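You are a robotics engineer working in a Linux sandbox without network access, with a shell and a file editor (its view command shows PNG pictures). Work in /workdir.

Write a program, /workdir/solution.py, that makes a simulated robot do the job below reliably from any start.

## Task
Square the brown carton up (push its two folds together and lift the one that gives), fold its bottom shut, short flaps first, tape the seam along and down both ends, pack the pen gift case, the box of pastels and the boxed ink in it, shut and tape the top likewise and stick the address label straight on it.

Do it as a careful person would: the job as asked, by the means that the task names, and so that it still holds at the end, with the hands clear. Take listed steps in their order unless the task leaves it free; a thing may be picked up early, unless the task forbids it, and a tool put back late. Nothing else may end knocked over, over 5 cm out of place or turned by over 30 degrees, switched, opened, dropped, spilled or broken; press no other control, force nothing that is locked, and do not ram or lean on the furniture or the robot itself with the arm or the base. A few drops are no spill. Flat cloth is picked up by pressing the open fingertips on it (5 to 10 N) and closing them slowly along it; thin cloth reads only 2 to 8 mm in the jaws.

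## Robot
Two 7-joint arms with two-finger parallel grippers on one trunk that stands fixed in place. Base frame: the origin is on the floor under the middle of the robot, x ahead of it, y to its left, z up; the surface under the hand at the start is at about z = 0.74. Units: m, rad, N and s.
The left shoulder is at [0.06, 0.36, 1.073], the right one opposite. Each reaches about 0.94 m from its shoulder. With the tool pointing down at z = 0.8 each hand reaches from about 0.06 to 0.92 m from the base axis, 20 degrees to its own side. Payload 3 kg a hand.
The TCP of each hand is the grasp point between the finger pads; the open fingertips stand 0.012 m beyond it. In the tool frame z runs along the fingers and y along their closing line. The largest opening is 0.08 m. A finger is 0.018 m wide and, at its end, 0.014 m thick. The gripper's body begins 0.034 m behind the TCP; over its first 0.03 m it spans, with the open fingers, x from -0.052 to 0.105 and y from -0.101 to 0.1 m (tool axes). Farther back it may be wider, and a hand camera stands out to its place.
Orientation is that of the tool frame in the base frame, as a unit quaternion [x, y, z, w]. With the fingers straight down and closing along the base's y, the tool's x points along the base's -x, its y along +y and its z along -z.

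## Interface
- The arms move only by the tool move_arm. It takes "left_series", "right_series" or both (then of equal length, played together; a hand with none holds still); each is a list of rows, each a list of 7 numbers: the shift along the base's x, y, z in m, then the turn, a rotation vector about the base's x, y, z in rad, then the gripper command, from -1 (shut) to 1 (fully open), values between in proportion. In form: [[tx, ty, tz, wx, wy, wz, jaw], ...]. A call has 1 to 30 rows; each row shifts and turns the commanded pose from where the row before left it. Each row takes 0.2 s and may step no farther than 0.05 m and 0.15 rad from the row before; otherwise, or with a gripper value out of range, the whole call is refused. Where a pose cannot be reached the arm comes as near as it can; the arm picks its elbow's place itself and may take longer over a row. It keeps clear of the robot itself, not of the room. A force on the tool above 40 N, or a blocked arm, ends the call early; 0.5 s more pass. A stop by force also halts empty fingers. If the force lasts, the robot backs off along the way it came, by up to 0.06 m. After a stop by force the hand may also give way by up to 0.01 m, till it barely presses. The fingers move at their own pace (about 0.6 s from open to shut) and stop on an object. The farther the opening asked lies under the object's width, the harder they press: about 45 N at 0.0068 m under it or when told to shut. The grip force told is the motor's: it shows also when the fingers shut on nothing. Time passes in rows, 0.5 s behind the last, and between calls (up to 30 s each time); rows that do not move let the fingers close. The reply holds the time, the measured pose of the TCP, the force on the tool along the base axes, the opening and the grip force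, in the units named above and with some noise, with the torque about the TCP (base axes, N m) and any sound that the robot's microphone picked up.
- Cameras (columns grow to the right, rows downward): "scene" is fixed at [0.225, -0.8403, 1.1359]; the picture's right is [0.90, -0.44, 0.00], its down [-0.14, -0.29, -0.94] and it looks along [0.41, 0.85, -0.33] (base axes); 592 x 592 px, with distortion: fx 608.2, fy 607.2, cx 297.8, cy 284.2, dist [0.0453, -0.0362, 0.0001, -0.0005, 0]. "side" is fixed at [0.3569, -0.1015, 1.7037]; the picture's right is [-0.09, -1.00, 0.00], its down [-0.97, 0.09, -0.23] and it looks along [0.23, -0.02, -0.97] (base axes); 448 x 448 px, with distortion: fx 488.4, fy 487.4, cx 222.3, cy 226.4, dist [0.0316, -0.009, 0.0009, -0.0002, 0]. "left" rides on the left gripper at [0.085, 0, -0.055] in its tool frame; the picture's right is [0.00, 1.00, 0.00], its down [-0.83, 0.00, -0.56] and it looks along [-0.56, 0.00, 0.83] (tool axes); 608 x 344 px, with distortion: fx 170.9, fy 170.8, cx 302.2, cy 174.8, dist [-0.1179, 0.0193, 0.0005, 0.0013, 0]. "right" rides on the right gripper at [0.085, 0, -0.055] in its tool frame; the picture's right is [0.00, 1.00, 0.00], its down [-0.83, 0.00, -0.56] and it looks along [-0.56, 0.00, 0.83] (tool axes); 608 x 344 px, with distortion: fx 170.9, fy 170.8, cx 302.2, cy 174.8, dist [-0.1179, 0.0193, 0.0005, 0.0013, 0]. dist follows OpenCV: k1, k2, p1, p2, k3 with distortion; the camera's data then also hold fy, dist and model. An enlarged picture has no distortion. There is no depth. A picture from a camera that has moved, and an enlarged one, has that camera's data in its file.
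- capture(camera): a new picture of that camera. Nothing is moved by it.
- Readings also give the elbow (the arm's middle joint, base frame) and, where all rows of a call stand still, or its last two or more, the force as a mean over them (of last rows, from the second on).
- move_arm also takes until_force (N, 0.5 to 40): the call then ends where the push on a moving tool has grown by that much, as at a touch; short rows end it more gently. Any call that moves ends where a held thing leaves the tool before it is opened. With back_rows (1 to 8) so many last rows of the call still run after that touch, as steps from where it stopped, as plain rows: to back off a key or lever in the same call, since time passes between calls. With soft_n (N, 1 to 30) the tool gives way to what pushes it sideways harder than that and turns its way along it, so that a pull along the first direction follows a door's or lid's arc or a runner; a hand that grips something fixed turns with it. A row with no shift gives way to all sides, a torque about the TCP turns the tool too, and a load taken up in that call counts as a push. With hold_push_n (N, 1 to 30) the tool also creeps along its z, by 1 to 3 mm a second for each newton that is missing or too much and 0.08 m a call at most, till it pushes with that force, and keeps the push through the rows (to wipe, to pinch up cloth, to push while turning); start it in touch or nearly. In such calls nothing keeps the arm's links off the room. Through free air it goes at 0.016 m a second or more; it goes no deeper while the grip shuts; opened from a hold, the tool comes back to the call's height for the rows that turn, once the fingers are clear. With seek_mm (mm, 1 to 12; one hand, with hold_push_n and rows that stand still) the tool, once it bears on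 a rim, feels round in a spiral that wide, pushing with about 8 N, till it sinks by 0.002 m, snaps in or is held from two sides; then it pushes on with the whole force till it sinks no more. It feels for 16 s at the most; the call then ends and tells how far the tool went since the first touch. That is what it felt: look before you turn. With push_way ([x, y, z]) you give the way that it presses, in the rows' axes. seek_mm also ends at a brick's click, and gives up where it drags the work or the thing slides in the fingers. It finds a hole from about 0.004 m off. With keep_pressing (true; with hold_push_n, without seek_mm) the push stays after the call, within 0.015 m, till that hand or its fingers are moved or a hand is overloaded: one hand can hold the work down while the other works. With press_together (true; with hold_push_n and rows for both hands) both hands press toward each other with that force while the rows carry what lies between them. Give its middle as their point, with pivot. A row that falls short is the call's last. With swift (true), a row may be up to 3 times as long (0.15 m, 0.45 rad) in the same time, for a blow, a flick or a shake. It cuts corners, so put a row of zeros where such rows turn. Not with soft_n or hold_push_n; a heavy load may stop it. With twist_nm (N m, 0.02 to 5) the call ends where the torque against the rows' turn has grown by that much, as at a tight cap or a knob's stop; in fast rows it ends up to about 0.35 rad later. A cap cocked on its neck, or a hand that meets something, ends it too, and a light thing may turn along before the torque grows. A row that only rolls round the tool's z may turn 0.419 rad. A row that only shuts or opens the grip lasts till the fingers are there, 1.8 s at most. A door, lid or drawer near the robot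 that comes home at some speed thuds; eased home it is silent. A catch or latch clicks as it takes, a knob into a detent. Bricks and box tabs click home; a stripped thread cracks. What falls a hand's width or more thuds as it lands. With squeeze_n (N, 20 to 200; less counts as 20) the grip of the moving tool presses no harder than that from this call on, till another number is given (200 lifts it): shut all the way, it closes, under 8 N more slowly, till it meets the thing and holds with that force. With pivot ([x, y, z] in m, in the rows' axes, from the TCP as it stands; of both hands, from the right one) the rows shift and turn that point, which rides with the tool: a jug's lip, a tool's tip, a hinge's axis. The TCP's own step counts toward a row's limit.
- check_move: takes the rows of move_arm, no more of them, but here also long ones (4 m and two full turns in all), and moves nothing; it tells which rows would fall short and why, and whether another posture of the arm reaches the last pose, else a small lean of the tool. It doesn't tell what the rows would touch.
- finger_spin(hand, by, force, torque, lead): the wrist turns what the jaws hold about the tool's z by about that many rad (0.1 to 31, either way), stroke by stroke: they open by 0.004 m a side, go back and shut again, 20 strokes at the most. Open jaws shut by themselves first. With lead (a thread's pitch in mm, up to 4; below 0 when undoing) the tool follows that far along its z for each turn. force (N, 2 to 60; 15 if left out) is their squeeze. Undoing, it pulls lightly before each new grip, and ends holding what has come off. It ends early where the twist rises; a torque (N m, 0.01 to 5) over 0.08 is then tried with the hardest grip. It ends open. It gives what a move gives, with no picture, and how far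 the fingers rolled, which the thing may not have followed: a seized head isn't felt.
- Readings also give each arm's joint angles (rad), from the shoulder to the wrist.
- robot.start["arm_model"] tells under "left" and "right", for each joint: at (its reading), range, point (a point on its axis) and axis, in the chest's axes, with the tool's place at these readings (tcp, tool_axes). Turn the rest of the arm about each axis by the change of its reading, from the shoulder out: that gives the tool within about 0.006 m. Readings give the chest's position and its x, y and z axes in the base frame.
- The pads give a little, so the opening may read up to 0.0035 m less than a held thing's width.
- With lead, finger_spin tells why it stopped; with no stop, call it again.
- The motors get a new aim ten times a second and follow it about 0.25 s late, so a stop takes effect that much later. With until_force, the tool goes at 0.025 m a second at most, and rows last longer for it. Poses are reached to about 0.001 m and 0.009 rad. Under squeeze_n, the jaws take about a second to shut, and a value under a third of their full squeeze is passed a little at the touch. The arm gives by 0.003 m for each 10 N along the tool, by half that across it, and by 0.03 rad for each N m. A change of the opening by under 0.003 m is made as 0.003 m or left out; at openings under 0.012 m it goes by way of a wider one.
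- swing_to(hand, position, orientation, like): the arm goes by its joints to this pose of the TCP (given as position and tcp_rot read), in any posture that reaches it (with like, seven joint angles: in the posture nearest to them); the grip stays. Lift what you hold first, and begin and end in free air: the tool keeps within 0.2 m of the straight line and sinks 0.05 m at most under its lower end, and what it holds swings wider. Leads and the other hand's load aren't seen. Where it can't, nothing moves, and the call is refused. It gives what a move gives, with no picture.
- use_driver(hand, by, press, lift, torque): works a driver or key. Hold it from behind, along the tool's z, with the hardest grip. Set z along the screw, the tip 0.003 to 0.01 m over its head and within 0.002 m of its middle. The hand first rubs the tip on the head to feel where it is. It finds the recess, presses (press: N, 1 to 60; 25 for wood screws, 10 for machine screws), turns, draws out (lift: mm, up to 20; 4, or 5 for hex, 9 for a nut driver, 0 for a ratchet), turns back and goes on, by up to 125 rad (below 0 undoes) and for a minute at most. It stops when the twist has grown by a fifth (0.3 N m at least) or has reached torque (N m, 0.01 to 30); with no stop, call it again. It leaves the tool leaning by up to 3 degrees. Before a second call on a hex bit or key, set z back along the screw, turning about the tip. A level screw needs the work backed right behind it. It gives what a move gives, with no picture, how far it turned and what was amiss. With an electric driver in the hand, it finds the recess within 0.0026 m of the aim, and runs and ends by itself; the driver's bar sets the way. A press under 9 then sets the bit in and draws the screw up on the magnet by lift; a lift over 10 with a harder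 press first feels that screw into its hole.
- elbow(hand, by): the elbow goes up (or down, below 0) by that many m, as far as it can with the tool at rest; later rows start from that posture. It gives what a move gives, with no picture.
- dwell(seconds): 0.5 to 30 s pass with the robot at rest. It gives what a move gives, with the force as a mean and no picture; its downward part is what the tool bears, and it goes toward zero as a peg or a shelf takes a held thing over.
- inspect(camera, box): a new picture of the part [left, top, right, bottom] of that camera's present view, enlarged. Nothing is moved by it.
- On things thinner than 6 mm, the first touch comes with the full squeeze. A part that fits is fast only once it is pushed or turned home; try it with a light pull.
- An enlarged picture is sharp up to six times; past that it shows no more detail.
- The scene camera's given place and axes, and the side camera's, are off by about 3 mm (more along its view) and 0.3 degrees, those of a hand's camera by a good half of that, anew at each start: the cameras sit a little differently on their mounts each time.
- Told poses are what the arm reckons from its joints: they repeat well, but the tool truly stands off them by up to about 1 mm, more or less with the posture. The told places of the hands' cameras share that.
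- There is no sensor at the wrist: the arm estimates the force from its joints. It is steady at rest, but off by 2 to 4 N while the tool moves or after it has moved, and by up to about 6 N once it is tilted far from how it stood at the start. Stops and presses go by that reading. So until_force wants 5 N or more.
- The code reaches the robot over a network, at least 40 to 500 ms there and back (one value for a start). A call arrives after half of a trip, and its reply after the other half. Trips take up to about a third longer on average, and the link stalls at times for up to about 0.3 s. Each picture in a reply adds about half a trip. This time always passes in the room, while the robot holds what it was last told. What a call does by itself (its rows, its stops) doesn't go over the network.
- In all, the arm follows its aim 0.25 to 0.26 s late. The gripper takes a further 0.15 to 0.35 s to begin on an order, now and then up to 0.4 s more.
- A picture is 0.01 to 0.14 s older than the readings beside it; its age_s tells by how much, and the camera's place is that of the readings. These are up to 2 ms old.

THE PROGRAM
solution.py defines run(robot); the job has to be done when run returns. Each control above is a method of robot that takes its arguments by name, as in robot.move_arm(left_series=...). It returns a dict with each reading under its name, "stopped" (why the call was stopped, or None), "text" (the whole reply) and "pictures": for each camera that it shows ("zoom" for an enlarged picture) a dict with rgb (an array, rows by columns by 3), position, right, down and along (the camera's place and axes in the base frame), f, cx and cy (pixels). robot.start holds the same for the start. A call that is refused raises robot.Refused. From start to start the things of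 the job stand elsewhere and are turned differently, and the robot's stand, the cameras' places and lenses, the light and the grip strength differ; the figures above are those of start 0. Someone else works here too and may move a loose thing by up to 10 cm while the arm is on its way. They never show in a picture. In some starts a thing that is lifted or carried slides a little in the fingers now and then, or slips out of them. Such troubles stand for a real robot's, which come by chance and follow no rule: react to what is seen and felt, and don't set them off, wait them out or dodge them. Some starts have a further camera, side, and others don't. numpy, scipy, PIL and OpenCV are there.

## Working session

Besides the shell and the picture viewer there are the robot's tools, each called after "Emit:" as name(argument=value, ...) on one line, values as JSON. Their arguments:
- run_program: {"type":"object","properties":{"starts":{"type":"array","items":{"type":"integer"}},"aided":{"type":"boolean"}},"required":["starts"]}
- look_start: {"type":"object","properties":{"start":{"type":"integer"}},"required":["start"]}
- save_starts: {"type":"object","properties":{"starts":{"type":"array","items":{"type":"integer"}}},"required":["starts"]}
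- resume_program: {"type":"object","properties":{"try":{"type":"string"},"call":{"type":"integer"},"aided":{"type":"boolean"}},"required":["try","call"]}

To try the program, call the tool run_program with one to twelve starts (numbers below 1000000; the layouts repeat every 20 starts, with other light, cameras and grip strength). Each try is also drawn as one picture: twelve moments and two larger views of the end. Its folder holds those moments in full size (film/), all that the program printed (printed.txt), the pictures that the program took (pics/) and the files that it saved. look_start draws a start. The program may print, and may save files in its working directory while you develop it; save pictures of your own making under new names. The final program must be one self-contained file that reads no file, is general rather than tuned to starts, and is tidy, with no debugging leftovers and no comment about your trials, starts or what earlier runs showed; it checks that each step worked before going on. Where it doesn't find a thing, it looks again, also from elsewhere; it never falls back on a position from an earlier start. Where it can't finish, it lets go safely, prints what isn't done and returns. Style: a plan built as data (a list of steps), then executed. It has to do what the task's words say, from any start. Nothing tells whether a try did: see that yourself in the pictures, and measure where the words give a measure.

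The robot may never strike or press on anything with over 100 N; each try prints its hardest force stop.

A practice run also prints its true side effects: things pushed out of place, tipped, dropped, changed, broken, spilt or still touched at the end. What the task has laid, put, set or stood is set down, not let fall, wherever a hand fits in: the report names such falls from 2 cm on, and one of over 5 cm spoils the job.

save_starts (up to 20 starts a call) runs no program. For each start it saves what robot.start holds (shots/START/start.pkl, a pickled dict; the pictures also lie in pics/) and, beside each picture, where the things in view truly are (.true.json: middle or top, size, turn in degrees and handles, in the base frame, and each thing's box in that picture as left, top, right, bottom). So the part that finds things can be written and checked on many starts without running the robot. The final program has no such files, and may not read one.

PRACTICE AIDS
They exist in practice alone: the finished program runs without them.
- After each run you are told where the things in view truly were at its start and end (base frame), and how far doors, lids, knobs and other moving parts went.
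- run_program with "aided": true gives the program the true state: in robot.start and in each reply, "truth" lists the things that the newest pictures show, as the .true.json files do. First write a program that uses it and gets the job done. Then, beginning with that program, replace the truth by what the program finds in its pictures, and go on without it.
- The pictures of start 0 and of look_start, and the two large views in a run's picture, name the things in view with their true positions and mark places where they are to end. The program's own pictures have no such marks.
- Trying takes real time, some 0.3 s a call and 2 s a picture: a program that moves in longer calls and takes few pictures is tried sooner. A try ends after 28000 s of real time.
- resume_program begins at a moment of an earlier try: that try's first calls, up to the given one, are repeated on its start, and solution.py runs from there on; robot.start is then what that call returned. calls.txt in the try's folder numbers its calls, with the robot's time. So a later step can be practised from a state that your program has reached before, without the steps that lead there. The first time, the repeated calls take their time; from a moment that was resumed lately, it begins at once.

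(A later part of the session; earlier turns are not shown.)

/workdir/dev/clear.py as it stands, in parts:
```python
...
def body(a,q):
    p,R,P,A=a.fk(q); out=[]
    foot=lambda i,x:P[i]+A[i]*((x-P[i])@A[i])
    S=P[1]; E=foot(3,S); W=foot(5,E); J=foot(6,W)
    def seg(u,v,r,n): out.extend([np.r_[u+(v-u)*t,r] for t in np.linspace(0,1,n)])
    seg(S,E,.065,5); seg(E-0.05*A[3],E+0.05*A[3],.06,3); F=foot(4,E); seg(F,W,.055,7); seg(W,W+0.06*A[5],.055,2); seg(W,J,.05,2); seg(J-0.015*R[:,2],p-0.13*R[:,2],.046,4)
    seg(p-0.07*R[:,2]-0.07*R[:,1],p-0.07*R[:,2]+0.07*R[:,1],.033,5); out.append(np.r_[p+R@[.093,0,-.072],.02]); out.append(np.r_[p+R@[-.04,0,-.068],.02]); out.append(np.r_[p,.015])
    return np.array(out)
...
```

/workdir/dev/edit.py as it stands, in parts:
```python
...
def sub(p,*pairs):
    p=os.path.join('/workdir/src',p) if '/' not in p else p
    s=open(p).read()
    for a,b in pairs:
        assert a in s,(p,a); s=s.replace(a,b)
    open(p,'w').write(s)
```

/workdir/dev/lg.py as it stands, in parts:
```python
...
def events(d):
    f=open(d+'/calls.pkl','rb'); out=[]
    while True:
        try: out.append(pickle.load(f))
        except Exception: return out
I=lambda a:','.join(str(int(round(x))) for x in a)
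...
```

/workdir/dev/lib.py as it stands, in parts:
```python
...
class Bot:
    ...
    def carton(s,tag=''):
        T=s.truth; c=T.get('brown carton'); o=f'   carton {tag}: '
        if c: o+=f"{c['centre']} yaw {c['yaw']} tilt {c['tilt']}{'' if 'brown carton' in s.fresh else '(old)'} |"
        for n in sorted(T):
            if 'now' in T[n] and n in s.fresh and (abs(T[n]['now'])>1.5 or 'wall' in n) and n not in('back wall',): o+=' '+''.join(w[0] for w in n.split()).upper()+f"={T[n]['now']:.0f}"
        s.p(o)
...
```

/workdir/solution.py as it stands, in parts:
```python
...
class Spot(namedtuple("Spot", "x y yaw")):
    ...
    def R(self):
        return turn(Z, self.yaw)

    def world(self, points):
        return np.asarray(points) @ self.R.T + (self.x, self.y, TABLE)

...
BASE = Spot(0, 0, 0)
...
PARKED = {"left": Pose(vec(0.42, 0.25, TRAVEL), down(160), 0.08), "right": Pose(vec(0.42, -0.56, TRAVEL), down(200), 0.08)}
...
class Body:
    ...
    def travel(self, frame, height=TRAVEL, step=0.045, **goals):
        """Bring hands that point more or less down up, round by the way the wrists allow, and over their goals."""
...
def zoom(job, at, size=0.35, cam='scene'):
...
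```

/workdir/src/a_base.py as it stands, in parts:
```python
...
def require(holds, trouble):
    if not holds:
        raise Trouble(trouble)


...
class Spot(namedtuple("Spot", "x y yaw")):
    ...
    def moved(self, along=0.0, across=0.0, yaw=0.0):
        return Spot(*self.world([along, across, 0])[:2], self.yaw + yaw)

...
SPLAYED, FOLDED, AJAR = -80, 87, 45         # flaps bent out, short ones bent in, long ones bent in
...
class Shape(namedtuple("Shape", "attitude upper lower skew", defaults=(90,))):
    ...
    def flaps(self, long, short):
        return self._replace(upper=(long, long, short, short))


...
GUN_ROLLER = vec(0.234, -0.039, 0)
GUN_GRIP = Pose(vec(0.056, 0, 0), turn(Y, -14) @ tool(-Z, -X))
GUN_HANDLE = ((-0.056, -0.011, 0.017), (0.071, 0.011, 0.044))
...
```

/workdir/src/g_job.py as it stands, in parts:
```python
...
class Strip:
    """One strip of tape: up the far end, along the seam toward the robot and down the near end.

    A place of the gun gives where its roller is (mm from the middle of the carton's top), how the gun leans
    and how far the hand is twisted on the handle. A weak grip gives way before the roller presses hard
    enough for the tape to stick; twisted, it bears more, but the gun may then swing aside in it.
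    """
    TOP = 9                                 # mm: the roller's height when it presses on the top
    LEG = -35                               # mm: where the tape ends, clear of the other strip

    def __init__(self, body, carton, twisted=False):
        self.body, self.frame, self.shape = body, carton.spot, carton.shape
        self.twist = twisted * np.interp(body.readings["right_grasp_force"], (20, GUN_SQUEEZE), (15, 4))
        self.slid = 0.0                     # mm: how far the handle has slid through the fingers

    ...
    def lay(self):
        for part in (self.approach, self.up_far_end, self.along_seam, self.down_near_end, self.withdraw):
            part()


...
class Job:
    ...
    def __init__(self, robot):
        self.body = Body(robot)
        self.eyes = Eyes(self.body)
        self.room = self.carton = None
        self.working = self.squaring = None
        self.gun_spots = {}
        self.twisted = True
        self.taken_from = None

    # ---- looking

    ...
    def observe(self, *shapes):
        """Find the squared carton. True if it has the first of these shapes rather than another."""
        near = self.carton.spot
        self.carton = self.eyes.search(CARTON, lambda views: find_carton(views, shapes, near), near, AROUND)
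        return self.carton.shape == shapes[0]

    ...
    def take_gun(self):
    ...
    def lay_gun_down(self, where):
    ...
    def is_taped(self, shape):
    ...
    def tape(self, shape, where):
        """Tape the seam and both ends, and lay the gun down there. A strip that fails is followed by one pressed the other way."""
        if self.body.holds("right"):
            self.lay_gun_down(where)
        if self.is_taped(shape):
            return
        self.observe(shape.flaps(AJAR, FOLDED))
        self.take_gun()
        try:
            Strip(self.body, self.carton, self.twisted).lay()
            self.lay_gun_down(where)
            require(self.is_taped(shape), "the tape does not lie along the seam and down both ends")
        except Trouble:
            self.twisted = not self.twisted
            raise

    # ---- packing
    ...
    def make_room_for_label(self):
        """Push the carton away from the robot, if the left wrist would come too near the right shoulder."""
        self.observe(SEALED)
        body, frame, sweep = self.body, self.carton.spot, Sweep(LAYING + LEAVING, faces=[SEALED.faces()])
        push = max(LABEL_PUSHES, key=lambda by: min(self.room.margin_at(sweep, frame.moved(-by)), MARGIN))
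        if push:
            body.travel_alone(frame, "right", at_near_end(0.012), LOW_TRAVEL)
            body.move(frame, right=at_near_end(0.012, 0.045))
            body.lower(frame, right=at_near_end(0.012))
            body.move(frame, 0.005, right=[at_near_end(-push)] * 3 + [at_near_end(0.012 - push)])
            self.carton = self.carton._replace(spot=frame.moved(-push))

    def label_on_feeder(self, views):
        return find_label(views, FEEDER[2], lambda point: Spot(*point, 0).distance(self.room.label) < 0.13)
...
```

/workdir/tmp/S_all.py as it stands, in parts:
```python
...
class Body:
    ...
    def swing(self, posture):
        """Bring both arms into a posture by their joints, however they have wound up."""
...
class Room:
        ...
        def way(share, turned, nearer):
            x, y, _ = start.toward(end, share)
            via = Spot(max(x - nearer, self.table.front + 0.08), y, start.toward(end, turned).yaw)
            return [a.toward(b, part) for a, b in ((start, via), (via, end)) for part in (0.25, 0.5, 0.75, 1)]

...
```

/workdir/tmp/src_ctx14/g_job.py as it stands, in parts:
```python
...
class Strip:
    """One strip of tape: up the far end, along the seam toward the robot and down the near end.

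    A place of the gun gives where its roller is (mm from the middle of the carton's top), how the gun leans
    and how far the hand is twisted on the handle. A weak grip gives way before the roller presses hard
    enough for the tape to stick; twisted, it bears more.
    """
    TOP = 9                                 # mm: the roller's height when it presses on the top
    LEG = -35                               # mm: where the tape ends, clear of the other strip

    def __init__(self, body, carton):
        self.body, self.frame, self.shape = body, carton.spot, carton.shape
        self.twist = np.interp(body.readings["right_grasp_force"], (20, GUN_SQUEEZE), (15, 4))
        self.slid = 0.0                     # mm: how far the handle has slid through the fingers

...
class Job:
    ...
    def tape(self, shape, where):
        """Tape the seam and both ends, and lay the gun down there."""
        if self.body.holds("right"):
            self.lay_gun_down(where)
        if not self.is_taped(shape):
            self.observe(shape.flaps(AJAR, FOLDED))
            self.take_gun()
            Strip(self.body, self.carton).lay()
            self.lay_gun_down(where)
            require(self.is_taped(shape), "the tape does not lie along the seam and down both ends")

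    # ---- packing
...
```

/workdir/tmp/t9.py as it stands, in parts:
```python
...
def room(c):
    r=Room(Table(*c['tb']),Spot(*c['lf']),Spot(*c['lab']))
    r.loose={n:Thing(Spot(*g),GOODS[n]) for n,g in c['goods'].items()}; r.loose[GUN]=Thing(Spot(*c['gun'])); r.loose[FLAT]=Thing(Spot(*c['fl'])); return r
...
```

```bash
cd /workdir && sed -i 's/^GUN_GRIP = Pose(vec(0.056, 0, 0)/GUN_GRIP = Pose(vec(0.055, 0, 0)/' src/a_base.py && python - <<'E'
import sys; sys.path.insert(0,'dev')
from edit import sub
pairs=[
("""    enough for the tape to stick; twisted, it bears more.
""","""    enough for the tape to stick; twisted, it bears more, but the gun may then swing aside in it.
"""),
("""    def __init__(self, body, carton):
        self.body, self.frame, self.shape = body, carton.spot, carton.shape
        self.twist = np.interp(""","""    def __init__(self, body, carton, twisted=False):
        self.body, self.frame, self.shape = body, carton.spot, carton.shape
        self.twist = twisted * np.interp("""),
("""        self.taken_from = None

    # ---- looking""","""        self.twisted = True
        self.taken_from = None

    # ---- looking"""),
("""        if not self.is_taped(shape):
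            self.observe(shape.flaps(AJAR, FOLDED))
            self.take_gun()
            Strip(self.body, self.carton).lay()
            self.lay_gun_down(where)
            require(self.is_taped(shape), "the tape does not lie along the seam and down both ends")
""","""        if self.is_taped(shape):
            return
        self.observe(shape.flaps(AJAR, FOLDED))
        self.take_gun()
        try:
            Strip(self.body, self.carton, self.twisted).lay()
            self.lay_gun_down(where)
            require(self.is_taped(shape), "the tape does not lie along the seam and down both ends")
        except Trouble:
            self.twisted = not self.twisted
            raise
"""),
('"""Tape the seam and both ends, and lay the gun down there."""','"""Tape the seam and both ends, and lay the gun down there. A strip that fails is followed by one pressed the other way."""')]
sub('src/g_job.py',*[(b,a) for a,b in pairs])
E
for r in 98 84; do cat runs/128_start$r/printed.txt; python dev/lg.py 128_start$r | awk '/step \(19/,/step \(21/' | cut -c1-250; done
```

```text
legs [[42], [56]]
legs [[], [36, 59]]
stick the label on: left hand out of reach, approached as far as the arm can: row 9 (row 9: the arm would meet
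Done.
## 482 [1140] step (19, 'make room for the labelling')
483 [1143] rise:559<travel |L 420,250,1110 F1,-1,-1 |R 475,-642,1109 F-2,2,-1
484 [1149] travel:577<observe |L 466,-138,1110 F1,0,0 |R 466,-458,1110 F-3,-2,1
   486 observe True (.465,-.299,213.5) (89.2,(89.8,90.6))
487 [1154] travel:577<travel_alone |L 420,248,1080 F0,0,0 |R 357,-371,1000 F-1,1,2
488 [1156] make_room_for_label:1790 |R 357,-370,864 F0,0,1
489 [1159] make_room_for_label:1791 |R 357,-371,819 F-1,2,1
490 [1162] make_room_for_label:1792 |R 382,-353,818 F0,0,1
## 490 [1162] step (20, 'stick the label on')
491 [1165] rise:559<travel |L 420,248,1110 F1,-2,0 |R 382,-354,1111 F0,-1,0
492 [1171] travel:577<observe |L 490,-121,1110 F2,-1,-1 |R 491,-443,1111 F0,1,1
   494 observe True (.490,-.282,213.4) (88.9,(89.9,90.3))
495 [1176] travel:577<take_label |L 513,11,999 F0,1,0 |R 420,-559,1079 F-1,1,0
497 [1181] travel:577<take_label |L 503,20,1000 F0,1,1
498 [1183] take_label:1801<stick_label |L 513,19,826 F0,3,2
499 [1186] take_label:1802<stick_label |L 561,17,826 F-1,2,2
500 [1188] take_label:1803<stick_label |L 560,17,826 F0,2,2
501 [1190] take_label:1804<stick_label |L 561,17,837 F-1,1,1
502 [1193] take_label:1805<stick_label |L 562,16,839 F1,2,8 o0.4/34
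503 [1196] take_label:1806<stick_label |L 570,16,880 F-1,1,2 o0.0/34
504 [1199] take_label:1807<stick_label |L 564,17,945 F1,2,3 o0.0/34
505 [1200] rise:559<travel |L 563,17,1000 F-1,2,3 o0.0/34
506 [1206] travel:577<lay_label |L 462,-276,999 F0,3,4 o0.0/34
507 [1207] lay_label:1812<stick_label |L 461,-276,959 F1,1,3 o0.0/34
508 [1214] lay_label:1813<stick_label |L 435,-293,865 F-1,1,4 o0.0/34
509 [1216] lay_label:1814<stick_label |L 434,-294,865 F0,0,3
510 [1219] lay_label:1815<stick_label |L 414,-307,869 F0,1,4 SHORT l row 9 (row 9: the arm would meet the other arm; short by 0.003 m and 0
## 510 [1219] trouble ('stick the label on', 'left hand out of reach, approached as far as the arm can: row 9 (row 9: the arm would meet the other arm; short by 0.003 m and 0.017 rad)')
512 [1222] back_off:1852 |L 414,-307,869 F0,1,4
513 [1223] back_off:1854 |L 414,-307,869 F0,1,4 |R 420,-559,1089 F-1,2,-1 SHORT l row 1 (row 1: the arm would meet the other arm; short by 0.01 m and 0.
514 [1224] back_off:1856 |L 444,-277,889 F0,1,2 |R 450,-590,1109 F-4,2,0
515 [1227] rise:559<back_off |L 444,-277,1080 F-1,1,2
516 [1228] rise:559<travel |L 441,-271,1109 F1,2,2
517 [1232] travel:577<observe |L 490,-123,1110 F-1,-2,-2 |R 490,-444,1110 F0,-1,1
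   519 observe True (.487,-.284,213.6) (89.3,(89.6,90.1))
## 519 [1232] step (21, 'press the label down')
legs [[43], [36]]
legs [[43, 64], []]
stick the label on: left hand out of reach, approached as far as the arm can: row 2 (row 2: the arm would meet
take the hands away: left hand out of reach, approached as far as the arm can: row 5 (row 5: the arm would meet
back off: left hand out of reach, approached as far as the arm can: row 2 (row 2: the arm would meet
take the hands away: left hand out of reach, approached as far as the arm can: row 2 (row 2: the arm would meet
Done.
## 459 [925] step (19, 'make room for the labelling')
460 [927] rise:559<travel |L 420,250,1110 F0,1,0 |R 481,-599,1111 F-1,-2,3
461 [932] travel:577<observe |L 449,-136,1110 F1,1,0 |R 450,-455,1111 F-2,-2,1
   463 observe True (.449,-.295,214.8) (92.2,(89.5,93.2))
464 [935] travel:577<travel_alone |L 419,251,1081 F0,1,0 |R 342,-369,999 F-1,-1,0
465 [936] make_room_for_label:1790 |R 341,-369,863 F0,-1,2
466 [939] make_room_for_label:1791 |R 341,-369,818 F0,0,1
467 [943] make_room_for_label:1792 |R 382,-341,818 F-1,-1,3
## 467 [943] step (20, 'stick the label on')
468 [945] rise:559<travel |L 420,251,1110 F1,1,0 |R 381,-341,1110 F-1,-1,0
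469 [950] travel:577<observe |L 491,-107,1110 F0,1,0 |R 490,-426,1110 F-1,-2,1
   471 observe True (.490,-.265,213.1) (91.6,(90.6,89.4))
472 [953] travel:577<take_label |L 568,51,1001 F0,1,1 |R 420,-559,1080 F-2,-1,2
474 [957] travel:577<take_label |L 562,91,999 F-1,0,1
475 [959] take_label:1801<stick_label |L 572,87,826 F-2,0,1
476 [962] take_label:1802<stick_label |L 616,70,826 F-3,0,2
477 [963] take_label:1803<stick_label |L 616,70,826 F-2,0,1
478 [964] take_label:1804<stick_label |L 616,70,835 F-2,0,1
479 [967] take_label:1805<stick_label |L 618,69,839 F1,-1,7 o0.8/25
480 [970] take_label:1806<stick_label |L 625,66,879 F-2,0,0 o0.3/24
481 [972] take_label:1807<stick_label |L 619,68,944 F-3,0,0 o0.3/25
482 [973] rise:559<travel |L 618,69,1000 F-1,1,0 o0.3/25
483 [981] travel:577<lay_label |L 461,-256,1001 F0,2,1 o0.3/25
484 [982] lay_label:1812<stick_label |L 461,-256,959 F0,2,1 o0.3/25
485 [988] lay_label:1813<stick_label |L 434,-274,866 F1,2,5 o0.3/25
486 [990] lay_label:1814<stick_label |L 434,-274,865 F-1,1,3
487 [993] lay_label:1815<stick_label |L 409,-290,889 F0,2,1
488 [995] lay_label:1816<stick_label |L 427,-279,980 F0,1,0
489 [996] rise:559<travel |L 428,-279,1006 F0,0,0 |R 421,-559,1087 F-2,-1,0 SHORT l row 2 (row 2: the arm would meet the other arm; short by 0.007 m and 0
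## 489 [996] trouble ('stick the label on', 'left hand out of reach, approached as far as the arm can: row 2 (row 2: the arm would meet the other arm; short by 0.007 m and 0.0 rad)')
491 [998] back_off:1852 |L 427,-279,1006 F0,0,0
492 [999] back_off:1854 |L 427,-279,1019 F0,1,0 |R 421,-559,1108 F-1,-1,0 SHORT l row 2 (row 2: the arm would meet the other arm; short by 0.004 m and 0
493 [1000] back_off:1856 |L 456,-248,1040 F-2,0,0 |R 451,-590,1128 F-2,-2,1
494 [1002] rise:559<back_off |L 457,-248,1079 F0,0,-1
495 [1003] rise:559<travel |L 458,-248,1110 F0,1,0
496 [1007] travel:577<observe |L 490,-106,1110 F0,1,0 |R 488,-426,1110 F1,-1,2
   498 observe True (.486,-.267,213.4) (91.1,(89.3,88.3))
## 498 [1007] step (21, 'press the label down')
```

```bash
cd /workdir && python dev/lg.py 128_start84 | awk '/step \(21/,/step \(23/' | grep -v press_label | cut -c1-200; cat > tmp/t25.py <<'E'
import sys; sys.path.insert(0,'/workdir/dev')
import lg,glob,numpy as np
for d in sorted(sum((glob.glob(f'/workdir/runs/{r}*') for r in sys.argv[1:]),[])):
    c=[(n,x) for k,n,x in lg.events(d) if k=='call' and 'lay_label' in [q[0] for q in x['chain']]]
    for n,x in c[-2:-1]:
        r=x['r']; print(d.split('/')[-1][:3],d[-2:],n,'L',lg.I(np.array(r['left_position'])*1000),np.round(r['left_joint angles'],1).tolist(),lg.I(np.array(r['left_elbow'])*1000),'R',np.round(r['right_joint angles'],1).tolist(),lg.I(np.array(r['right_elbow'])*1000))
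E
python tmp/t25.py 126 128
```

```text
## 498 [1007] step (21, 'press the label down')
499 [1013] travel:577<travel_alone |L 477,-245,1079 F0,1,1 |R 422,-559,1081 F0,-2,2
## 514 [1029] step (22, 'take the hands away')
515 [1031] rise:559<travel |L 439,-269,1016 F-1,1,0 SHORT l row 5 (row 5: the arm would meet the other arm; short by 0.026 m and 0
## 515 [1031] trouble ('take the hands away', 'left hand out of reach, approached as far as the arm can: row 5 (row 5: the arm would meet the other arm; short by 0.026 m and 0.0 rad)')
517 [1033] back_off:1854 |L 439,-269,1056 F0,1,1 |R 421,-560,1120 F-1,0,3
518 [1034] rise:559<back_off |L 439,-269,1056 F0,1,1 SHORT l row 2 (row 2: the arm would meet the other arm; short by 0.024 m and 0
## 518 [1034] trouble ('back off', 'left hand out of reach, approached as far as the arm can: row 2 (row 2: the arm would meet the other arm; short by 0.024 m and 0.0 rad)')
520 [1035] rise:559<travel |L 439,-269,1056 F0,1,1 SHORT l row 2 (row 2: the arm would meet the other arm; short by 0.024 m and 0
## 520 [1035] trouble ('take the hands away', 'left hand out of reach, approached as far as the arm can: row 2 (row 2: the arm would meet the other arm; short by 0.024 m and 0.0 rad)')
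522 [1037] back_off:1854 |L 438,-269,1081 F-1,2,1 |R 421,-560,1150 F0,-2,0 SHORT l row 3 (row 3: the arm would meet the other arm; short by 0.005 m and 0
523 [1038] back_off:1856 |L 469,-239,1101 F0,0,0 |R 451,-589,1170 F-1,0,2
524 [1042] travel:577<stand_clear |L 419,250,1081 F-1,0,2 |R 420,-560,1080 F-1,-2,0
## 524 [1042] step (23, 'end')
126 40 471 L 451,-262,890 [0.9, 0.9, 0.4, 1.2, -0.9, 1.3, 0.5] 226,114,1209 R [-0.3, -0.4, -0.2, 2.5, -0.1, 1.1, -0.8] 2,-354,1394
126 47 491 L 399,-260,889 [0.7, 1.0, 0.7, 1.3, -1.1, 1.5, 0.8] 240,121,1203 R [-0.9, -0.4, 0.3, 2.5, 0.2, 1.1, -1.0] 38,-293,1392
126 50 502 L 413,-269,889 [0.7, 1.0, 0.7, 1.2, -1.1, 1.5, 0.7] 244,115,1187 R [-0.4, -0.4, -0.1, 2.5, -0.0, 1.1, -0.8] 7,-343,1395
126 51 534 L 416,-280,889 [1.0, 0.9, 0.3, 1.2, -0.8, 1.4, 0.6] 204,95,1198 R [-0.3, -0.4, -0.2, 2.5, -0.1, 1.1, -0.8] 0,-356,1394
126 52 495 L 400,-267,889 [0.8, 0.9, 0.6, 1.2, -1.0, 1.4, 0.7] 223,110,1206 R [-1.1, -0.5, 0.6, 2.5, 0.3, 1.1, -1.1] 61,-258,1383
126 54 537 L 449,-216,889 [0.8, 0.8, 0.4, 1.5, -0.9, 1.2, 0.6] 227,143,1251 R [-0.3, -0.4, -0.2, 2.5, -0.1, 1.1, -0.8] -1,-360,1394
126 55 480 L 415,-299,889 [1.0, 1.0, 0.3, 1.1, -0.8, 1.3, 0.5] 199,88,1188 R [-0.9, -0.5, 0.4, 2.5, 0.2, 1.1, -1.0] 42,-285,1390
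126 56 526 L 450,-257,890 [0.8, 0.9, 0.4, 1.3, -0.9, 1.3, 0.6] 230,119,1213 R [-0.3, -0.4, -0.2, 2.5, -0.1, 1.1, -0.8] -1,-361,1394
128 68 538 L 422,-301,890 [0.9, 1.0, 0.5, 1.1, -1.0, 1.4, 0.5] 219,93,1173 R [-0.4, -0.4, -0.1, 2.5, -0.0, 1.1, -0.8] 7,-343,1395
128 82 480 L 430,-209,889 [0.8, 0.8, 0.4, 1.5, -0.9, 1.3, 0.7] 227,144,1253 R [-0.2, -0.4, -0.3, 2.5, -0.1, 1.1, -0.8] -5,-366,1393
128 83 480 L 408,-277,890 [0.9, 0.9, 0.4, 1.2, -0.9, 1.4, 0.6] 209,99,1201 R [-0.7, -0.4, 0.2, 2.5, 0.1, 1.1, -0.9] 26,-311,1394
128 84 487 L 409,-290,889 [0.6, 1.2, 1.0, 1.2, -1.4, 1.6, 0.7] 264,118,1154 R [-1.8, -0.9, 1.0, 2.4, 0.8, 1.4, -1.5] 174,-148,1293
128 85 499 L 394,-253,890 [0.8, 0.9, 0.7, 1.3, -1.0, 1.5, 0.8] 236,123,1213 R [-0.2, -0.4, -0.3, 2.5, -0.1, 1.1, -0.8] -4,-368,1393
128 86 490 L 453,-259,889 [0.8, 0.9, 0.5, 1.3, -1.0, 1.3, 0.6] 234,119,1208 R [-0.3, -0.4, -0.2, 2.5, -0.1, 1.1, -0.8] 3,-356,1395
128 89 477 L 402,-277,889 [0.9, 0.9, 0.5, 1.2, -1.0, 1.4, 0.7] 220,106,1201 R [-0.3, -0.4, -0.2, 2.5, -0.1, 1.1, -0.8] 0,-355,1394
128 93 521 L 409,-302,889 [1.0, 1.0, 0.4, 1.1, -0.9, 1.4, 0.6] 205,89,1184 R [-0.3, -0.4, -0.2, 2.5, -0.1, 1.1, -0.8] 1,-356,1394
128 97 498 L 411,-290,888 [0.9, 1.0, 0.5, 1.1, -1.0, 1.4, 0.6] 216,98,1189 R [-0.9, -0.5, 0.4, 2.5, 0.2, 1.1, -1.0] 39,-288,1391
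128 98 509 L 434,-294,865 [1.1, 1.1, 0.3, 0.9, -1.1, 1.5, 0.6] 185,65,1135 R [-1.0, -0.5, 0.5, 2.5, 0.2, 1.1, -1.1] 53,-272,1387
128 99 528 L 422,-298,889 [1.0, 1.0, 0.4, 1.1, -0.9, 1.4, 0.5] 208,90,1181 R [-0.4, -0.4, -0.1, 2.5, -0.1, 1.1, -0.8] 6,-347,1395
```

```bash
cd /workdir && python - <<'E'
import sys; sys.path.insert(0,'dev')
from edit import sub
sub('src/g_job.py',("""            self.carton = self.carton._replace(spot=frame.moved(-push))
""","""            self.carton = self.carton._replace(spot=frame.moved(-push))
            body.swing("down")
"""))
E
python dev/lg.py 128_start81 9 57 | cut -c1-210; cat src/f_room.py
```

```text
== /workdir/runs/128_start81
## 9 [13] step (1, 'make room')
10 [20] travel:577<find |L 273,69,1001 F0,0,0 |R 421,-559,1080 F-1,-2,1
   11 find pen case ((.372,.056,67.2),(.155,.042,.026))
12 [22] travel:577<find |L 390,-77,999 F-1,1,1 |R 420,-560,1080 F0,-2,0
   13 find pastels ((.490,-.073,25.9),(.092,.052,.024))
14 [25] travel:577<find |L 519,-107,1000 F0,1,1 |R 420,-559,1080 F0,0,1
   15 find ink ((.610,-.115,266.1),(.048,.048,.052))
16 [29] travel:577<find |L 419,249,1081 F-1,-1,0 |R 418,-635,1000 F0,-3,1
   17 find tape gun ((.455,-.640,4.7),None)
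   17 working_spot  (.465,-.263,220)
   17 squaring_spot  (.435,-.233,-90)
   17 clearing  [('tape gun', '(.455,-.640,4.7)', '(.595,-.660,4.7)', 'right', True), ('pastels', '(.490,-.073,25.9)', '(.450,.007,.939)', 'left', True)]
18 [35] travel:577<travel_alone |L 421,251,1080 F-2,1,1 |R 505,-637,1000 F0,-1,1
19 [37] hover:1438<clear_away |R 505,-637,850 F-1,-1,2
   20 hover tape gun (.457,-.640,4.9)
21 [38] slide:1477<clear_away |R 507,-636,849 F0,-1,2
22 [43] slide:1478<clear_away |R 508,-636,769 F0,0,2
23 [45] slide:1481<clear_away |R 508,-635,769 F-1,0,2 o22.0/21
24 [51] slide:1485<clear_away |R 645,-656,769 F-1,-1,2 o22.0/21
25 [54] slide:1487<clear_away |R 645,-656,769 F0,-1,1
26 [56] slide:1488<clear_away |R 644,-656,828 F0,-2,1
27 [58] rise:559<travel |R 644,-657,1001 F2,-1,0
28 [59] travel:577<find |L 420,250,1080 F0,1,0 |R 565,-655,1001 F1,-1,1
   29 find tape gun ((.592,-.662,4.9),None)
30 [64] travel:577<travel_alone |L 459,-88,1000 F-3,0,0 |R 419,-560,1079 F0,-1,0
31 [66] hover:1438<clear_away |L 459,-88,845 F-3,1,0
   32 hover pastels (.489,-.074,25.5)
33 [68] slide:1477<clear_away |L 458,-88,844 F-2,1,0
34 [72] slide:1478<clear_away |L 458,-89,779 F-3,1,2 STOP row 10 (left hand): F changed by as much as 
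## 34 [72] trouble ('make room', "something is in the hand's way")
36 [74] back_off:1854 |L 444,-96,814 F-3,0,0 |R 419,-560,1119 F0,-2,1
37 [77] rise:559<back_off |L 443,-95,1080 F-4,0,0
38 [82] travel:577<find |L 271,57,1000 F0,0,1 |R 419,-560,1079 F0,-1,1
   39 find pen case ((.372,.056,67.4),(.155,.042,.026))
40 [85] travel:577<find |L 390,-74,1000 F-1,1,0 |R 420,-560,1080 F-1,0,1
   41 find pastels ((.436,-.047,25.3),(.092,.052,.024))
42 [87] travel:577<find |L 510,-115,1000 F-1,1,1 |R 420,-560,1080 F0,-1,0
   43 find ink ((.613,-.114,182.8),(.048,.048,.052))
44 [91] travel:577<find |L 420,250,1080 F0,-2,1 |R 563,-656,1000 F0,-2,0
   45 find tape gun ((.592,-.663,4.7),None)
   45 working_spot  (.465,-.263,220)
   45 squaring_spot  (.435,-.233,-90)
   45 clearing  [('pastels', '(.436,-.047,25.3)', '(.456,.013,.325)', 'left', True)]
46 [99] travel:577<travel_alone |L 406,-62,1002 F-3,0,-1 |R 420,-560,1080 F0,-1,1
47 [101] hover:1438<clear_away |L 406,-61,845 F-2,1,0
   48 hover pastels (.435,-.047,25.2)
49 [103] slide:1477<clear_away |L 405,-62,845 F-3,0,0
50 [107] slide:1478<clear_away |L 405,-62,765 F-3,0,2
51 [110] slide:1481<clear_away |L 405,-62,765 F-2,0,2 o51.6/21
52 [114] slide:1485<clear_away |L 422,13,766 F-3,-2,0 o51.6/21
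53 [116] slide:1487<clear_away |L 422,14,766 F-2,0,0
54 [117] slide:1488<clear_away |L 422,14,826 F-2,1,-1
55 [119] rise:559<travel |L 422,13,1000 F-2,0,-1
56 [125] travel:577<find |L 356,13,1000 F0,0,0 |R 420,-560,1079 F1,-2,1
   57 find pastels ((.456,.013,180.2),(.092,.052,.024))
## 57 [125] step (2, 'square the carton up')


# ---------------------------------------------------------------- room to work

Solid = namedtuple("Solid", "middle R half")
Slide = namedtuple("Slide", "room name way hold")
MARGIN, SCANT = 0.012, 0.006                # room that is sought, and room that will do


def solid(spot, low, high, lean=0.0):
    R = spot.R @ turn(Y, lean)
    return Solid(spot.world([0, 0, 0]) + R @ (vec(*low) + high) / 2, R, (vec(*high) - low) / 2)


def solids_of(name, thing):
    if name == GUN:
        boxes = [((-0.058, -0.012, 0), (0.075, 0.03, 0.046)), ((0.075, -0.032, 0), (0.185, 0.082, 0.058)), ((0.185, -0.055, 0), (0.25, 0.01, 0.058))]
    elif name == FLAT:
        boxes = [((-FLAT_HALF, -OPEN_END, 0), (FLAT_HALF, OPEN_END, 0.008))]
    elif name == CARTON:
        boxes = [((-HALF_L, -HALF_W, 0), (HALF_L, HALF_W, SHUT_END + OPEN_END)), ((-HALF_L, -HALF_W - FLAP, 0.09), (HALF_L, HALF_W + FLAP, 0.12))]
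    else:
        boxes = [(vec(*thing.size) * (-0.5, -0.5, 0), vec(*thing.size) * (0.5, 0.5, 1))]
    return [solid(thing.spot, *box) for box in boxes]


def placed(spot, balls):
    return np.c_[spot.world(balls[:, :3]), balls[:, 3]]


def clearance(balls, solids):
    """The least distance between balls and solids; below 0 where they overlap."""
    gaps = [1.0]
    for middle, R, half in solids:
        beyond = abs((balls[:, :3] - middle) @ R) - half
        gaps.append((np.linalg.norm(np.maximum(beyond, 0), axis=1) + np.minimum(beyond.max(1), 0) - balls[:, 3]).min())
    return min(gaps)


def face_balls(faces, spacing=0.03):
    """Faces as a net of points."""
    nets = []
    for corner, next_a, _, next_b in faces:
        a, b = (np.linspace(corner * 0, end - corner, 2 + int(np.linalg.norm(end - corner) / spacing)) for end in (next_a, next_b))
        nets.append((corner + a[:, None] + b).reshape(-1, 3))
    points = np.vstack(nets)
    return np.c_[points, np.zeros(len(points))]


FLAT_BALLS = face_balls(FLAT_FACES[-1:])


def descent_balls(pose):
    return np.vstack([hand_balls(shifted(pose, up * Z)) for up in (0, 0.035, 0.07)])


def hand_room(hand, pose, spots, solids):
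    """The least room that a hand has in a pose, and above it, in each of these frames. A degree of the wrist's range counts as 2 mm."""
    balls = descent_balls(pose)
    turned = max(abs(nearest(spot.yaw + bearing(pose.R[:, 0]) - MIDDLE_BEARING[hand], 0)) for spot in spots)
    bent = min(wrist_bend(hand, spot, pose) for spot in spots)
    return min(clearance(np.vstack([placed(spot, balls) for spot in spots]), solids), 0.002 * min(145 - turned, bent + 36),
               *(reach_margin(hand, spot, [pose]) for spot in spots))


def clear_of_other_hand(hand, spots):
    return all(spot.distance(Spot(*pose.p)) > 0.32 for other, pose in PARKED.items() if other != hand for spot in spots)


def gun_room(gun, carton):
    """The room between the carton and the hand that lays the gun down."""
    return clearance(placed(gun, descent_balls(on_gun())), solids_of(CARTON, Thing(carton))[:1])


def gun_place(gun, carton):
    """Where the gun is laid down: at its spot, or a little farther from the carton."""
    return max((gun.moved(0, -by) for by in (0, 0.01, 0.02, 0.03)), key=lambda spot: min(gun_room(spot, carton), MARGIN))


def packed_before(name):
    return list(GOODS)[:list(GOODS).index(name)] if name in GOODS else []


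class Sweep:
    """The space that a part of the job takes, in its own frame."""

    def __init__(self, left=(), right=(), faces=(), gun=()):
        self.poses = {"left": list(left), "right": [*right, *gun]}
        self.foreign = np.vstack([*map(hand_balls, left), *map(gun_balls, gun)])  # to the right arm
        balls = np.vstack([self.foreign, *map(hand_balls, self.poses["right"]), *map(face_balls, faces)])
        self.balls = balls[balls[:, 2] - balls[:, 3] < LEAFLET[2]]
        self.low = self.balls[self.balls[:, 2] - self.balls[:, 3] < 0.08]

    def reach(self, spot):
        return min(reach_margin(hand, spot, poses) for hand, poses in self.poses.items() if poses)


def turning_sweep(quarters):
    ways, faces, heading = {hand: [] for hand in HANDS}, [], np.eye(3)
    for quarter in quarters:
        for hand, way in both(clamp, *[(quarter, *case) for case in ((0.025, 0), (0, 0), (0, 0.5), (0, 1), (0.025, 1))]).items():
            ways[hand] += [Pose(heading @ pose.p, heading @ pose.R, pose.width) for pose in way]
        faces += [resting(quarter.before.centred() @ (heading @ quarter.attitude(share)).T) for share in (0, 0.33, 0.67, 1)]
        heading = heading @ quarter.heading(1)
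    return ways, faces


def squaring_sweep():
    ways, faces = turning_sweep([STAND_UP])
    along = (SLIDE + LENGTH / 2) * X
    return Sweep([beside_fold(-1, 0.016, 0.002), backstop(86, vec(SLIDE, 0, 0.006)), *[shifted(pose, along) for pose in ways["left"]]],
                 [beside_fold(1, 0.016, 0.002), *[fold_on_fingers(*case) for case in ((LIFTED, 0.02), (32, 0), (50, 0.3 * SLIDE), (64, SLIDE), (86, SLIDE))],
                  shifted(fold_under_hand(122), SLIDE * X), *[shifted(pose, along) for pose in ways["right"]]],
                 [FLAT_FACES + FLAT_HALF * X, *[part + along for part in faces]])


def working_sweep():
    ways, faces = turning_sweep([TIP_OVER, SET_UPRIGHT])
    shapes = (BOTTOM_UP, UPRIGHT)
    for more in (both(on_short_flap, *product(shapes, (-15, 146))), both(on_long_flap, *product(shapes, (-15, 90))),
                 both(on_long_flap, (UPRIGHT, -95, 0, 0.024), (UPRIGHT, -132, 0, 0, True)),
                 both(over_end, *[(shape, *place) for shape in shapes for place in OVER_ENDS])):
        ways = {hand: ways[hand] + more[hand] for hand in HANDS}
    taping = ((-0.135, 0.1, -8), (-0.135, -0.05, -8), (0.1, 0.005, 50), (0.126, 0.005, 68), (0.126, -0.04, 68), (0.135, -0.043, 42))
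    left = [*(astride_flaps(shape, *case) for shape in shapes for case in ((35, 0.04, 0.05), (90, 0.04), (90, -0.065))),
            *(shifted(in_carton(name), up * Z) for name in GOODS for up in (0, 0.1)), *(shifted(pose, -np.median(LABEL_PUSHES) * X) for pose in LAYING + LEAVING)]
    return Sweep(ways["left"] + left, ways["right"],
                 faces + [UPRIGHT.flaps(SPLAYED, 0).faces()], [gun_at(shape, *place) for shape in shapes for place in taping])


class Room:
    """What stands on the table, and where the work fits in."""

    def __init__(self, table, leaflet, label):
        self.table, self.label = table, label
        half = vec(*FEEDER) / 2
        self.fixed = [solid(leaflet.moved(-0.013), (0, -0.26, 0), (0.15, 0.26, np.hypot(LEAFLET[0], LEAFLET[2])), np.degrees(np.arctan2(LEAFLET[0], LEAFLET[2]))),
                      solid(label.moved(0.026), half * (-1, -1, 0), half * (1, 1, 2)),
                      solid(label, (-LABEL[0] / 2, -LABEL[1] / 2, FEEDER[2] - 0.004), (0, LABEL[1] / 2, FEEDER[2] + 0.002))]
        self.loose = {}
        self.vain = []                      # frames in which the hand did not get down to a good

    def besides(self, *names):
        return self.fixed + [part for name, thing in self.loose.items() if name not in names for part in solids_of(name, thing)]

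    def margin_at(self, sweep, spot):
        """The least room to spare: to the fixed things, to the arms' reach and to the right shoulder."""
        foreign = np.vstack([placed(spot, sweep.foreign), *(np.r_[wrist, WRIST_RADIUS] for wrist in wrists("left", spot, sweep.poses["left"]))])
        return min(clearance(placed(spot, sweep.balls), self.fixed), sweep.reach(spot) + MARGIN, shoulder_room(foreign))

    def best_spot(self, sweep, spots, near):
        """Of these spots, one with room to spare that has few loose things in the way."""
        loose = [solids_of(name, self.loose[name]) for name in (GUN, *GOODS)]

        def merit(spot):
            low = placed(spot, sweep.low)
            gaps = np.array([clearance(low, parts) for parts in loose])
            return 10 * min(self.margin_at(sweep, spot), 0.025) + 0.5 * np.minimum(gaps, 0.02).sum() - 0.2 * spot.distance(near)

        return max(spots, key=merit)

    def working_spot(self, sweep, gun):
        grid = product(np.arange(0.12, 0.28, 0.015), np.arange(0.28, 0.58, 0.02), range(200, 221, 5))
        spots = [Spot(self.table.front + x, self.table.left - y, yaw) for x, y, yaw in grid]
        roomy = [spot for spot in spots if gun_room(gun.moved(0, -0.02), spot) > MARGIN]
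        return self.best_spot(sweep, roomy or spots, Spot(0.5, self.table.left - 0.43, 0))

    def squaring_spot(self, sweep, working):
        grid = product(np.arange(0.12, 0.24, 0.015), np.arange(0.18, 0.46, 0.015))
        spots = [Spot(self.table.front + x, self.table.left - y, SQUARING_YAW) for x, y in grid]
        return self.best_spot(sweep, spots, Spot(working.x, self.table.left - 0.26, 0))

    def drag_way(self, start, end):
        """Spots on a way for the flat carton that keeps it clear of other things."""
        solids, end = self.besides(GUN, FLAT), end._replace(yaw=nearest(end.yaw, start.yaw))

        def way(share, turned, nearer):
            x, y, _ = start.toward(end, share)
            via = Spot(max(x - nearer, self.table.front + 0.08), y, start.toward(end, turned).yaw)
            return [a.toward(b, part) for a, b in ((start, via), (via, end)) for part in (0.25, 0.5, 0.75, 1)]

        ways = [way(*choice) for choice in product((0.5, 1, 0), (0.5, 0, 1), (0, 0.04))]
        return max(ways, key=lambda spots: sum(min(clearance(placed(spot, FLAT_BALLS), solids), 0.015) for spot in spots))

    def drag_holds(self, way):
        solids = self.besides(FLAT)
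        return [max(holds_on_flat(hand, way), key=lambda hold: min(hand_room(hold.hand, hold.pose, way, solids), MARGIN)) for hand in HANDS]

    def novelty(self, spot):
        """How far a frame is from those in which the hand was stopped."""
        return min((spot.distance(other) + 0.001 * abs(nearest(spot.yaw - other.yaw, 0)) - MARGIN for other in self.vain), default=1.0)

    def grasp(self, name, good, carton):
        """The frame in which the left hand best takes a good to pack it, and the room that it has there."""
        solids = self.besides(FLAT, CARTON, name, *packed_before(name)) + solids_of(CARTON, Thing(carton))
        spots = [good.spot.moved(yaw=yaw) for yaw in range(0, 360, symmetry(good))]
        rooms = [(spot, min(hand_room("left", on_good(name, good.size), [spot], solids), self.novelty(spot))) for spot in spots]
        return max(rooms, key=lambda room: min(room[1], MARGIN) - 1e-5 * abs(nearest(room[0].yaw - 130, 0)))

    def room_of(self, name, thing, busy, carton):
        """How well a loose thing stands: clear of the work, and so that it can be packed."""
        room = clearance(busy, solids_of(name, thing))
        return room if name == GUN or room < 0 else min(room, self.grasp(name, thing, carton)[1])

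    def claimed(self, name, busy, carton):
        """The space that a thing has to keep clear of: that of the work, and of the hand at the goods that are packed before it."""
        goods = {other: self.loose[other] for other in packed_before(name) if other in self.loose}
        return np.vstack([busy, *(placed(self.grasp(other, good, carton)[0], descent_balls(on_good(other, good.size))) for other, good in goods.items())])

    def parking(self, name, busy, carton):
        """The shortest slide that gives a loose thing room, or else the most room. It has no way if none would help."""
        thing, solids = self.loose[name], self.besides(name)
        best = Slide(self.room_of(name, thing, busy, carton), name, None, None)
        outline = np.vstack([face_balls(block(-half, half) + middle - TABLE * Z) for middle, _, half in solids_of(name, thing._replace(spot=BASE))])
        steps = np.arange(-0.24, 0.25, 0.02)
        for x, y, yaw in sorted(product(steps, steps, (0, -25, 25, -50, 50)), key=lambda move: np.hypot(*move[:2]) + 0.001 * abs(move[2])):
            end = Spot(thing.spot.x + x, thing.spot.y + y, thing.spot.yaw + yaw)
            inset = min(self.table.inset(part.middle) for part in solids_of(name, thing._replace(spot=end)))
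            if inset < 0.035:
                continue
            room = min(self.room_of(name, thing._replace(spot=end), busy, carton), inset / 6 if name == GUN else MARGIN)
            if room > best.room:
                way = [thing.spot.toward(end, share) for share in (0, 0.25, 0.5, 0.75, 1)]
                gaps = [clearance(placed(spot, outline), solids) for spot in way]
                room = min(room, gaps[-1], min(gaps[1:]) + MARGIN - min(gaps[0], SCANT), MARGIN)
                slides = [Slide(min(room, hand_room(hold.hand, hold.pose, way, solids) + SCANT), name, way, hold)
                          for hold in holds_on(name, thing.size) if clear_of_other_hand(hold.hand, way)]
                best = max([best, *slides], key=lambda slide: slide.room)
            if best.room >= MARGIN:
                break
        return best

    def clearing(self, busy, carton, wanted):
        """The slides that give the gun and the goods the room that is wanted."""
        before, plans, goods = self.loose, [], [name for name in GOODS if name in self.loose]
        for order in permutations(goods):
            self.loose, slides = dict(before), []
            for name in (GUN, *order):
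                claimed = self.claimed(name, busy, carton)
                if self.room_of(name, self.loose[name], claimed, carton) < wanted and (slide := self.parking(name, claimed, carton)).way:
                    self.loose[name] = self.loose[name]._replace(spot=slide.way[-1])
                    slides.append(slide)
            rooms = [self.room_of(name, self.loose[name], busy, carton) for name in goods]
            plans.append((min(rooms + [slide.room for slide in slides]), slides))
            if plans[-1][0] >= wanted:
                break
        self.loose = before
        return max(plans, key=lambda plan: plan[0])[1]
```

```bash
cd /workdir && for r in $(ls -d runs/*/ | sed 's#runs/##; s#/##' | sort -n | awk -F_ '!s[$1]++' | tail -60); do echo "$r $(grep -h '^    LEG\|^LEG' runs/$r/solution.py 2>/dev/null| head -1)"; done | awk '{k=$0; sub(/^[^ ]+ /,"",k); if(k!=p) print; p=k}'; grep -h legs runs/12[68]_*/printed.txt | tr '\n' ' '; cat > tmp/e4.py <<'E'
def exp(job):
    b = job.body; l = job.room.leaflet
    zoom(job, l.world([0.09, 0, 0.13]), 0.5, 'side')
    zoom(job, l.world([0.07, 0.1, 0.1]), 0.25, 'side')
    zoom(job, l.world([0.07, -0.1, 0.1]), 0.25, 'side')
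    zoom(job, l.world([0.14, 0.1, 0.2]), 0.25, 'side')
    zoom(job, l.world([0.14, -0.1, 0.2]), 0.25, 'side')
E
ls tmp/*leaf* 2>/dev/null
```

```text
120_start39     LEG = -35                               # mm: where the tape ends, clear of the other strip
legs [[62], [42]] legs [[], []] legs [[60], [64]] legs [[63], [42]] legs [[46, 65], []] legs [[43], [55]] legs [[60], [58]] legs [[], []] legs [[64], [35]] legs [[41, 61], []] legs [[42], [37]] legs [[41, 61], [38, 59]] legs [[62], [40]] legs [[], []] legs [[63], [39]] legs [[], []] legs [[41], [57]] legs [[], [38, 58]] legs [[57], [66]] legs [[62], [57]] legs [[], []] legs [[67], [42]] legs [[], []] legs [[62], [40]] legs [[41, 61], []] legs [[43], [36]] legs [[43, 64], []] legs [[56], [60]] legs [[], []] legs [[41], [40]] legs [[42, 61], [41, 60]] legs [[63], [37]] legs [[], []] legs [[63], [59]] legs [[], []] legs [[58], [39]] legs [[], []] legs [[42], [56]] legs [[], [36, 59]] legs [[40], [36]] legs [[41, 61], [39, 60]] 
```

```bash
cd /workdir && ls runs | head -5; ls tmp | tr '\n' ' ' | cut -c1-1500; grep -rn "LEG\b" tmp/src_*/g_job.py 2>/dev/null | grep "=" | head; sed -i 's/l = job.room.leaflet/l = Spot(0.72,-0.3,0)/' tmp/e4.py
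```

```text
002_start9
003_start1
003_start14
003_start5
003_start6
S_all.py a.png a.txt b.txt col.py e1.py e2.py e3.py e4.py ex.py ik1.py ik2.py k1.py k2.py k3.py k4.py k5.py k6.py k7.py k8.py k9.py ks.py ks2.py m_right.png m_scene.png m_side.png mc mont.py ortho.py scenes.pkl src_c12 src_ctx13 src_ctx14 survey.py sv.py t1.py t10.py t11.py t12.py t13.py t14.py t15.py t16.py t17.py t18.py t19.py t2.py t20.py t21.py t22.py t23.py t24.py t25.py t3.py t4.py t5.py t6.py t7.py t8.py t9.out t9.py tile.py v.png w.png 
tmp/src_ctx13/g_job.py:17:    LEG = -35                               # mm: where the tape ends, clear of the other strip
tmp/src_ctx13/g_job.py:61:        body.move(frame, 0.018, 4.6, right=[gun_beside(self.shape), self.pose(-137, 100, -8), self.pose(-137, self.LEG, -8)])
tmp/src_ctx13/g_job.py:67:        wall = self.feel_wall(np.arange(-124, -90, 2.5), self.LEG, -8)
tmp/src_ctx13/g_job.py:68:        heard = self.roll((wall, self.LEG, -8, -self.twist))
tmp/src_ctx13/g_job.py:88:            if "snap" in self.roll((wall + (68 - lean) / 4, self.LEG, lean, twist), step=0.008, swing=5):
tmp/src_ctx13/g_job.py:89:                return self.roll((wall + 22, self.LEG, lean), (wall + 20, 40, 32), step=0.01, swing=5)
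tmp/src_ctx14/g_job.py:17:    LEG = -35                               # mm: where the tape ends, clear of the other strip
tmp/src_ctx14/g_job.py:61:        body.move(frame, 0.018, 4.6, right=[gun_beside(self.shape), self.pose(-137, 100, -8), self.pose(-137, self.LEG, -8)])
tmp/src_ctx14/g_job.py:67:        wall = self.feel_wall(np.arange(-124, -90, 2.5), self.LEG, -8)
tmp/src_ctx14/g_job.py:68:        heard = self.roll((wall, self.LEG, -8, -self.twist))
```

View /workdir/start0/pics/000_side.png

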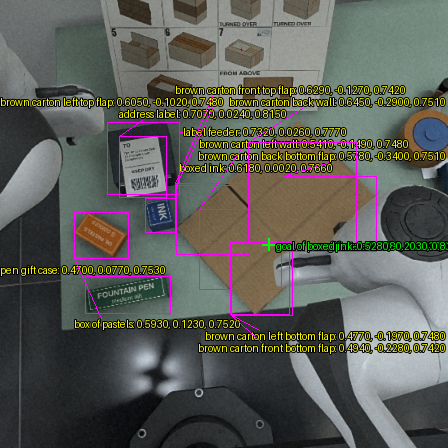

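```bash
cd /workdir && grep -n -A8 "def up_far_end" tmp/src_c12/g_job.py runs/115_*/solution.py | head -24 | cut -c1-200; cat > tmp/e4.py <<'E'
def exp(job):
    b = job.body; m = job.room.fixed[0]
    c = m.middle - 0.075 * m.R[:, 0]
    b.travel(BASE, **PARKED)
    zoom(job, c, 0.55, 'side')
    zoom(job, c + 0.07 * m.R[:, 2] - 0.09 * m.R[:, 1], 0.22, 'side')
    zoom(job, c - 0.06 * m.R[:, 2] - 0.09 * m.R[:, 1], 0.22, 'side')
    zoom(job, c - 0.06 * m.R[:, 2] + 0.09 * m.R[:, 1], 0.22, 'side')
E
dev/go from=136_start81:7 exp=tmp/e4.py; dev/go from=128_start81:7 exp=tmp/e4.py
```

```text
resume 136_start81 call 151 (7, 'tape the bottom')
resume 128_start81 call 151 (7, 'tape the bottom')
```

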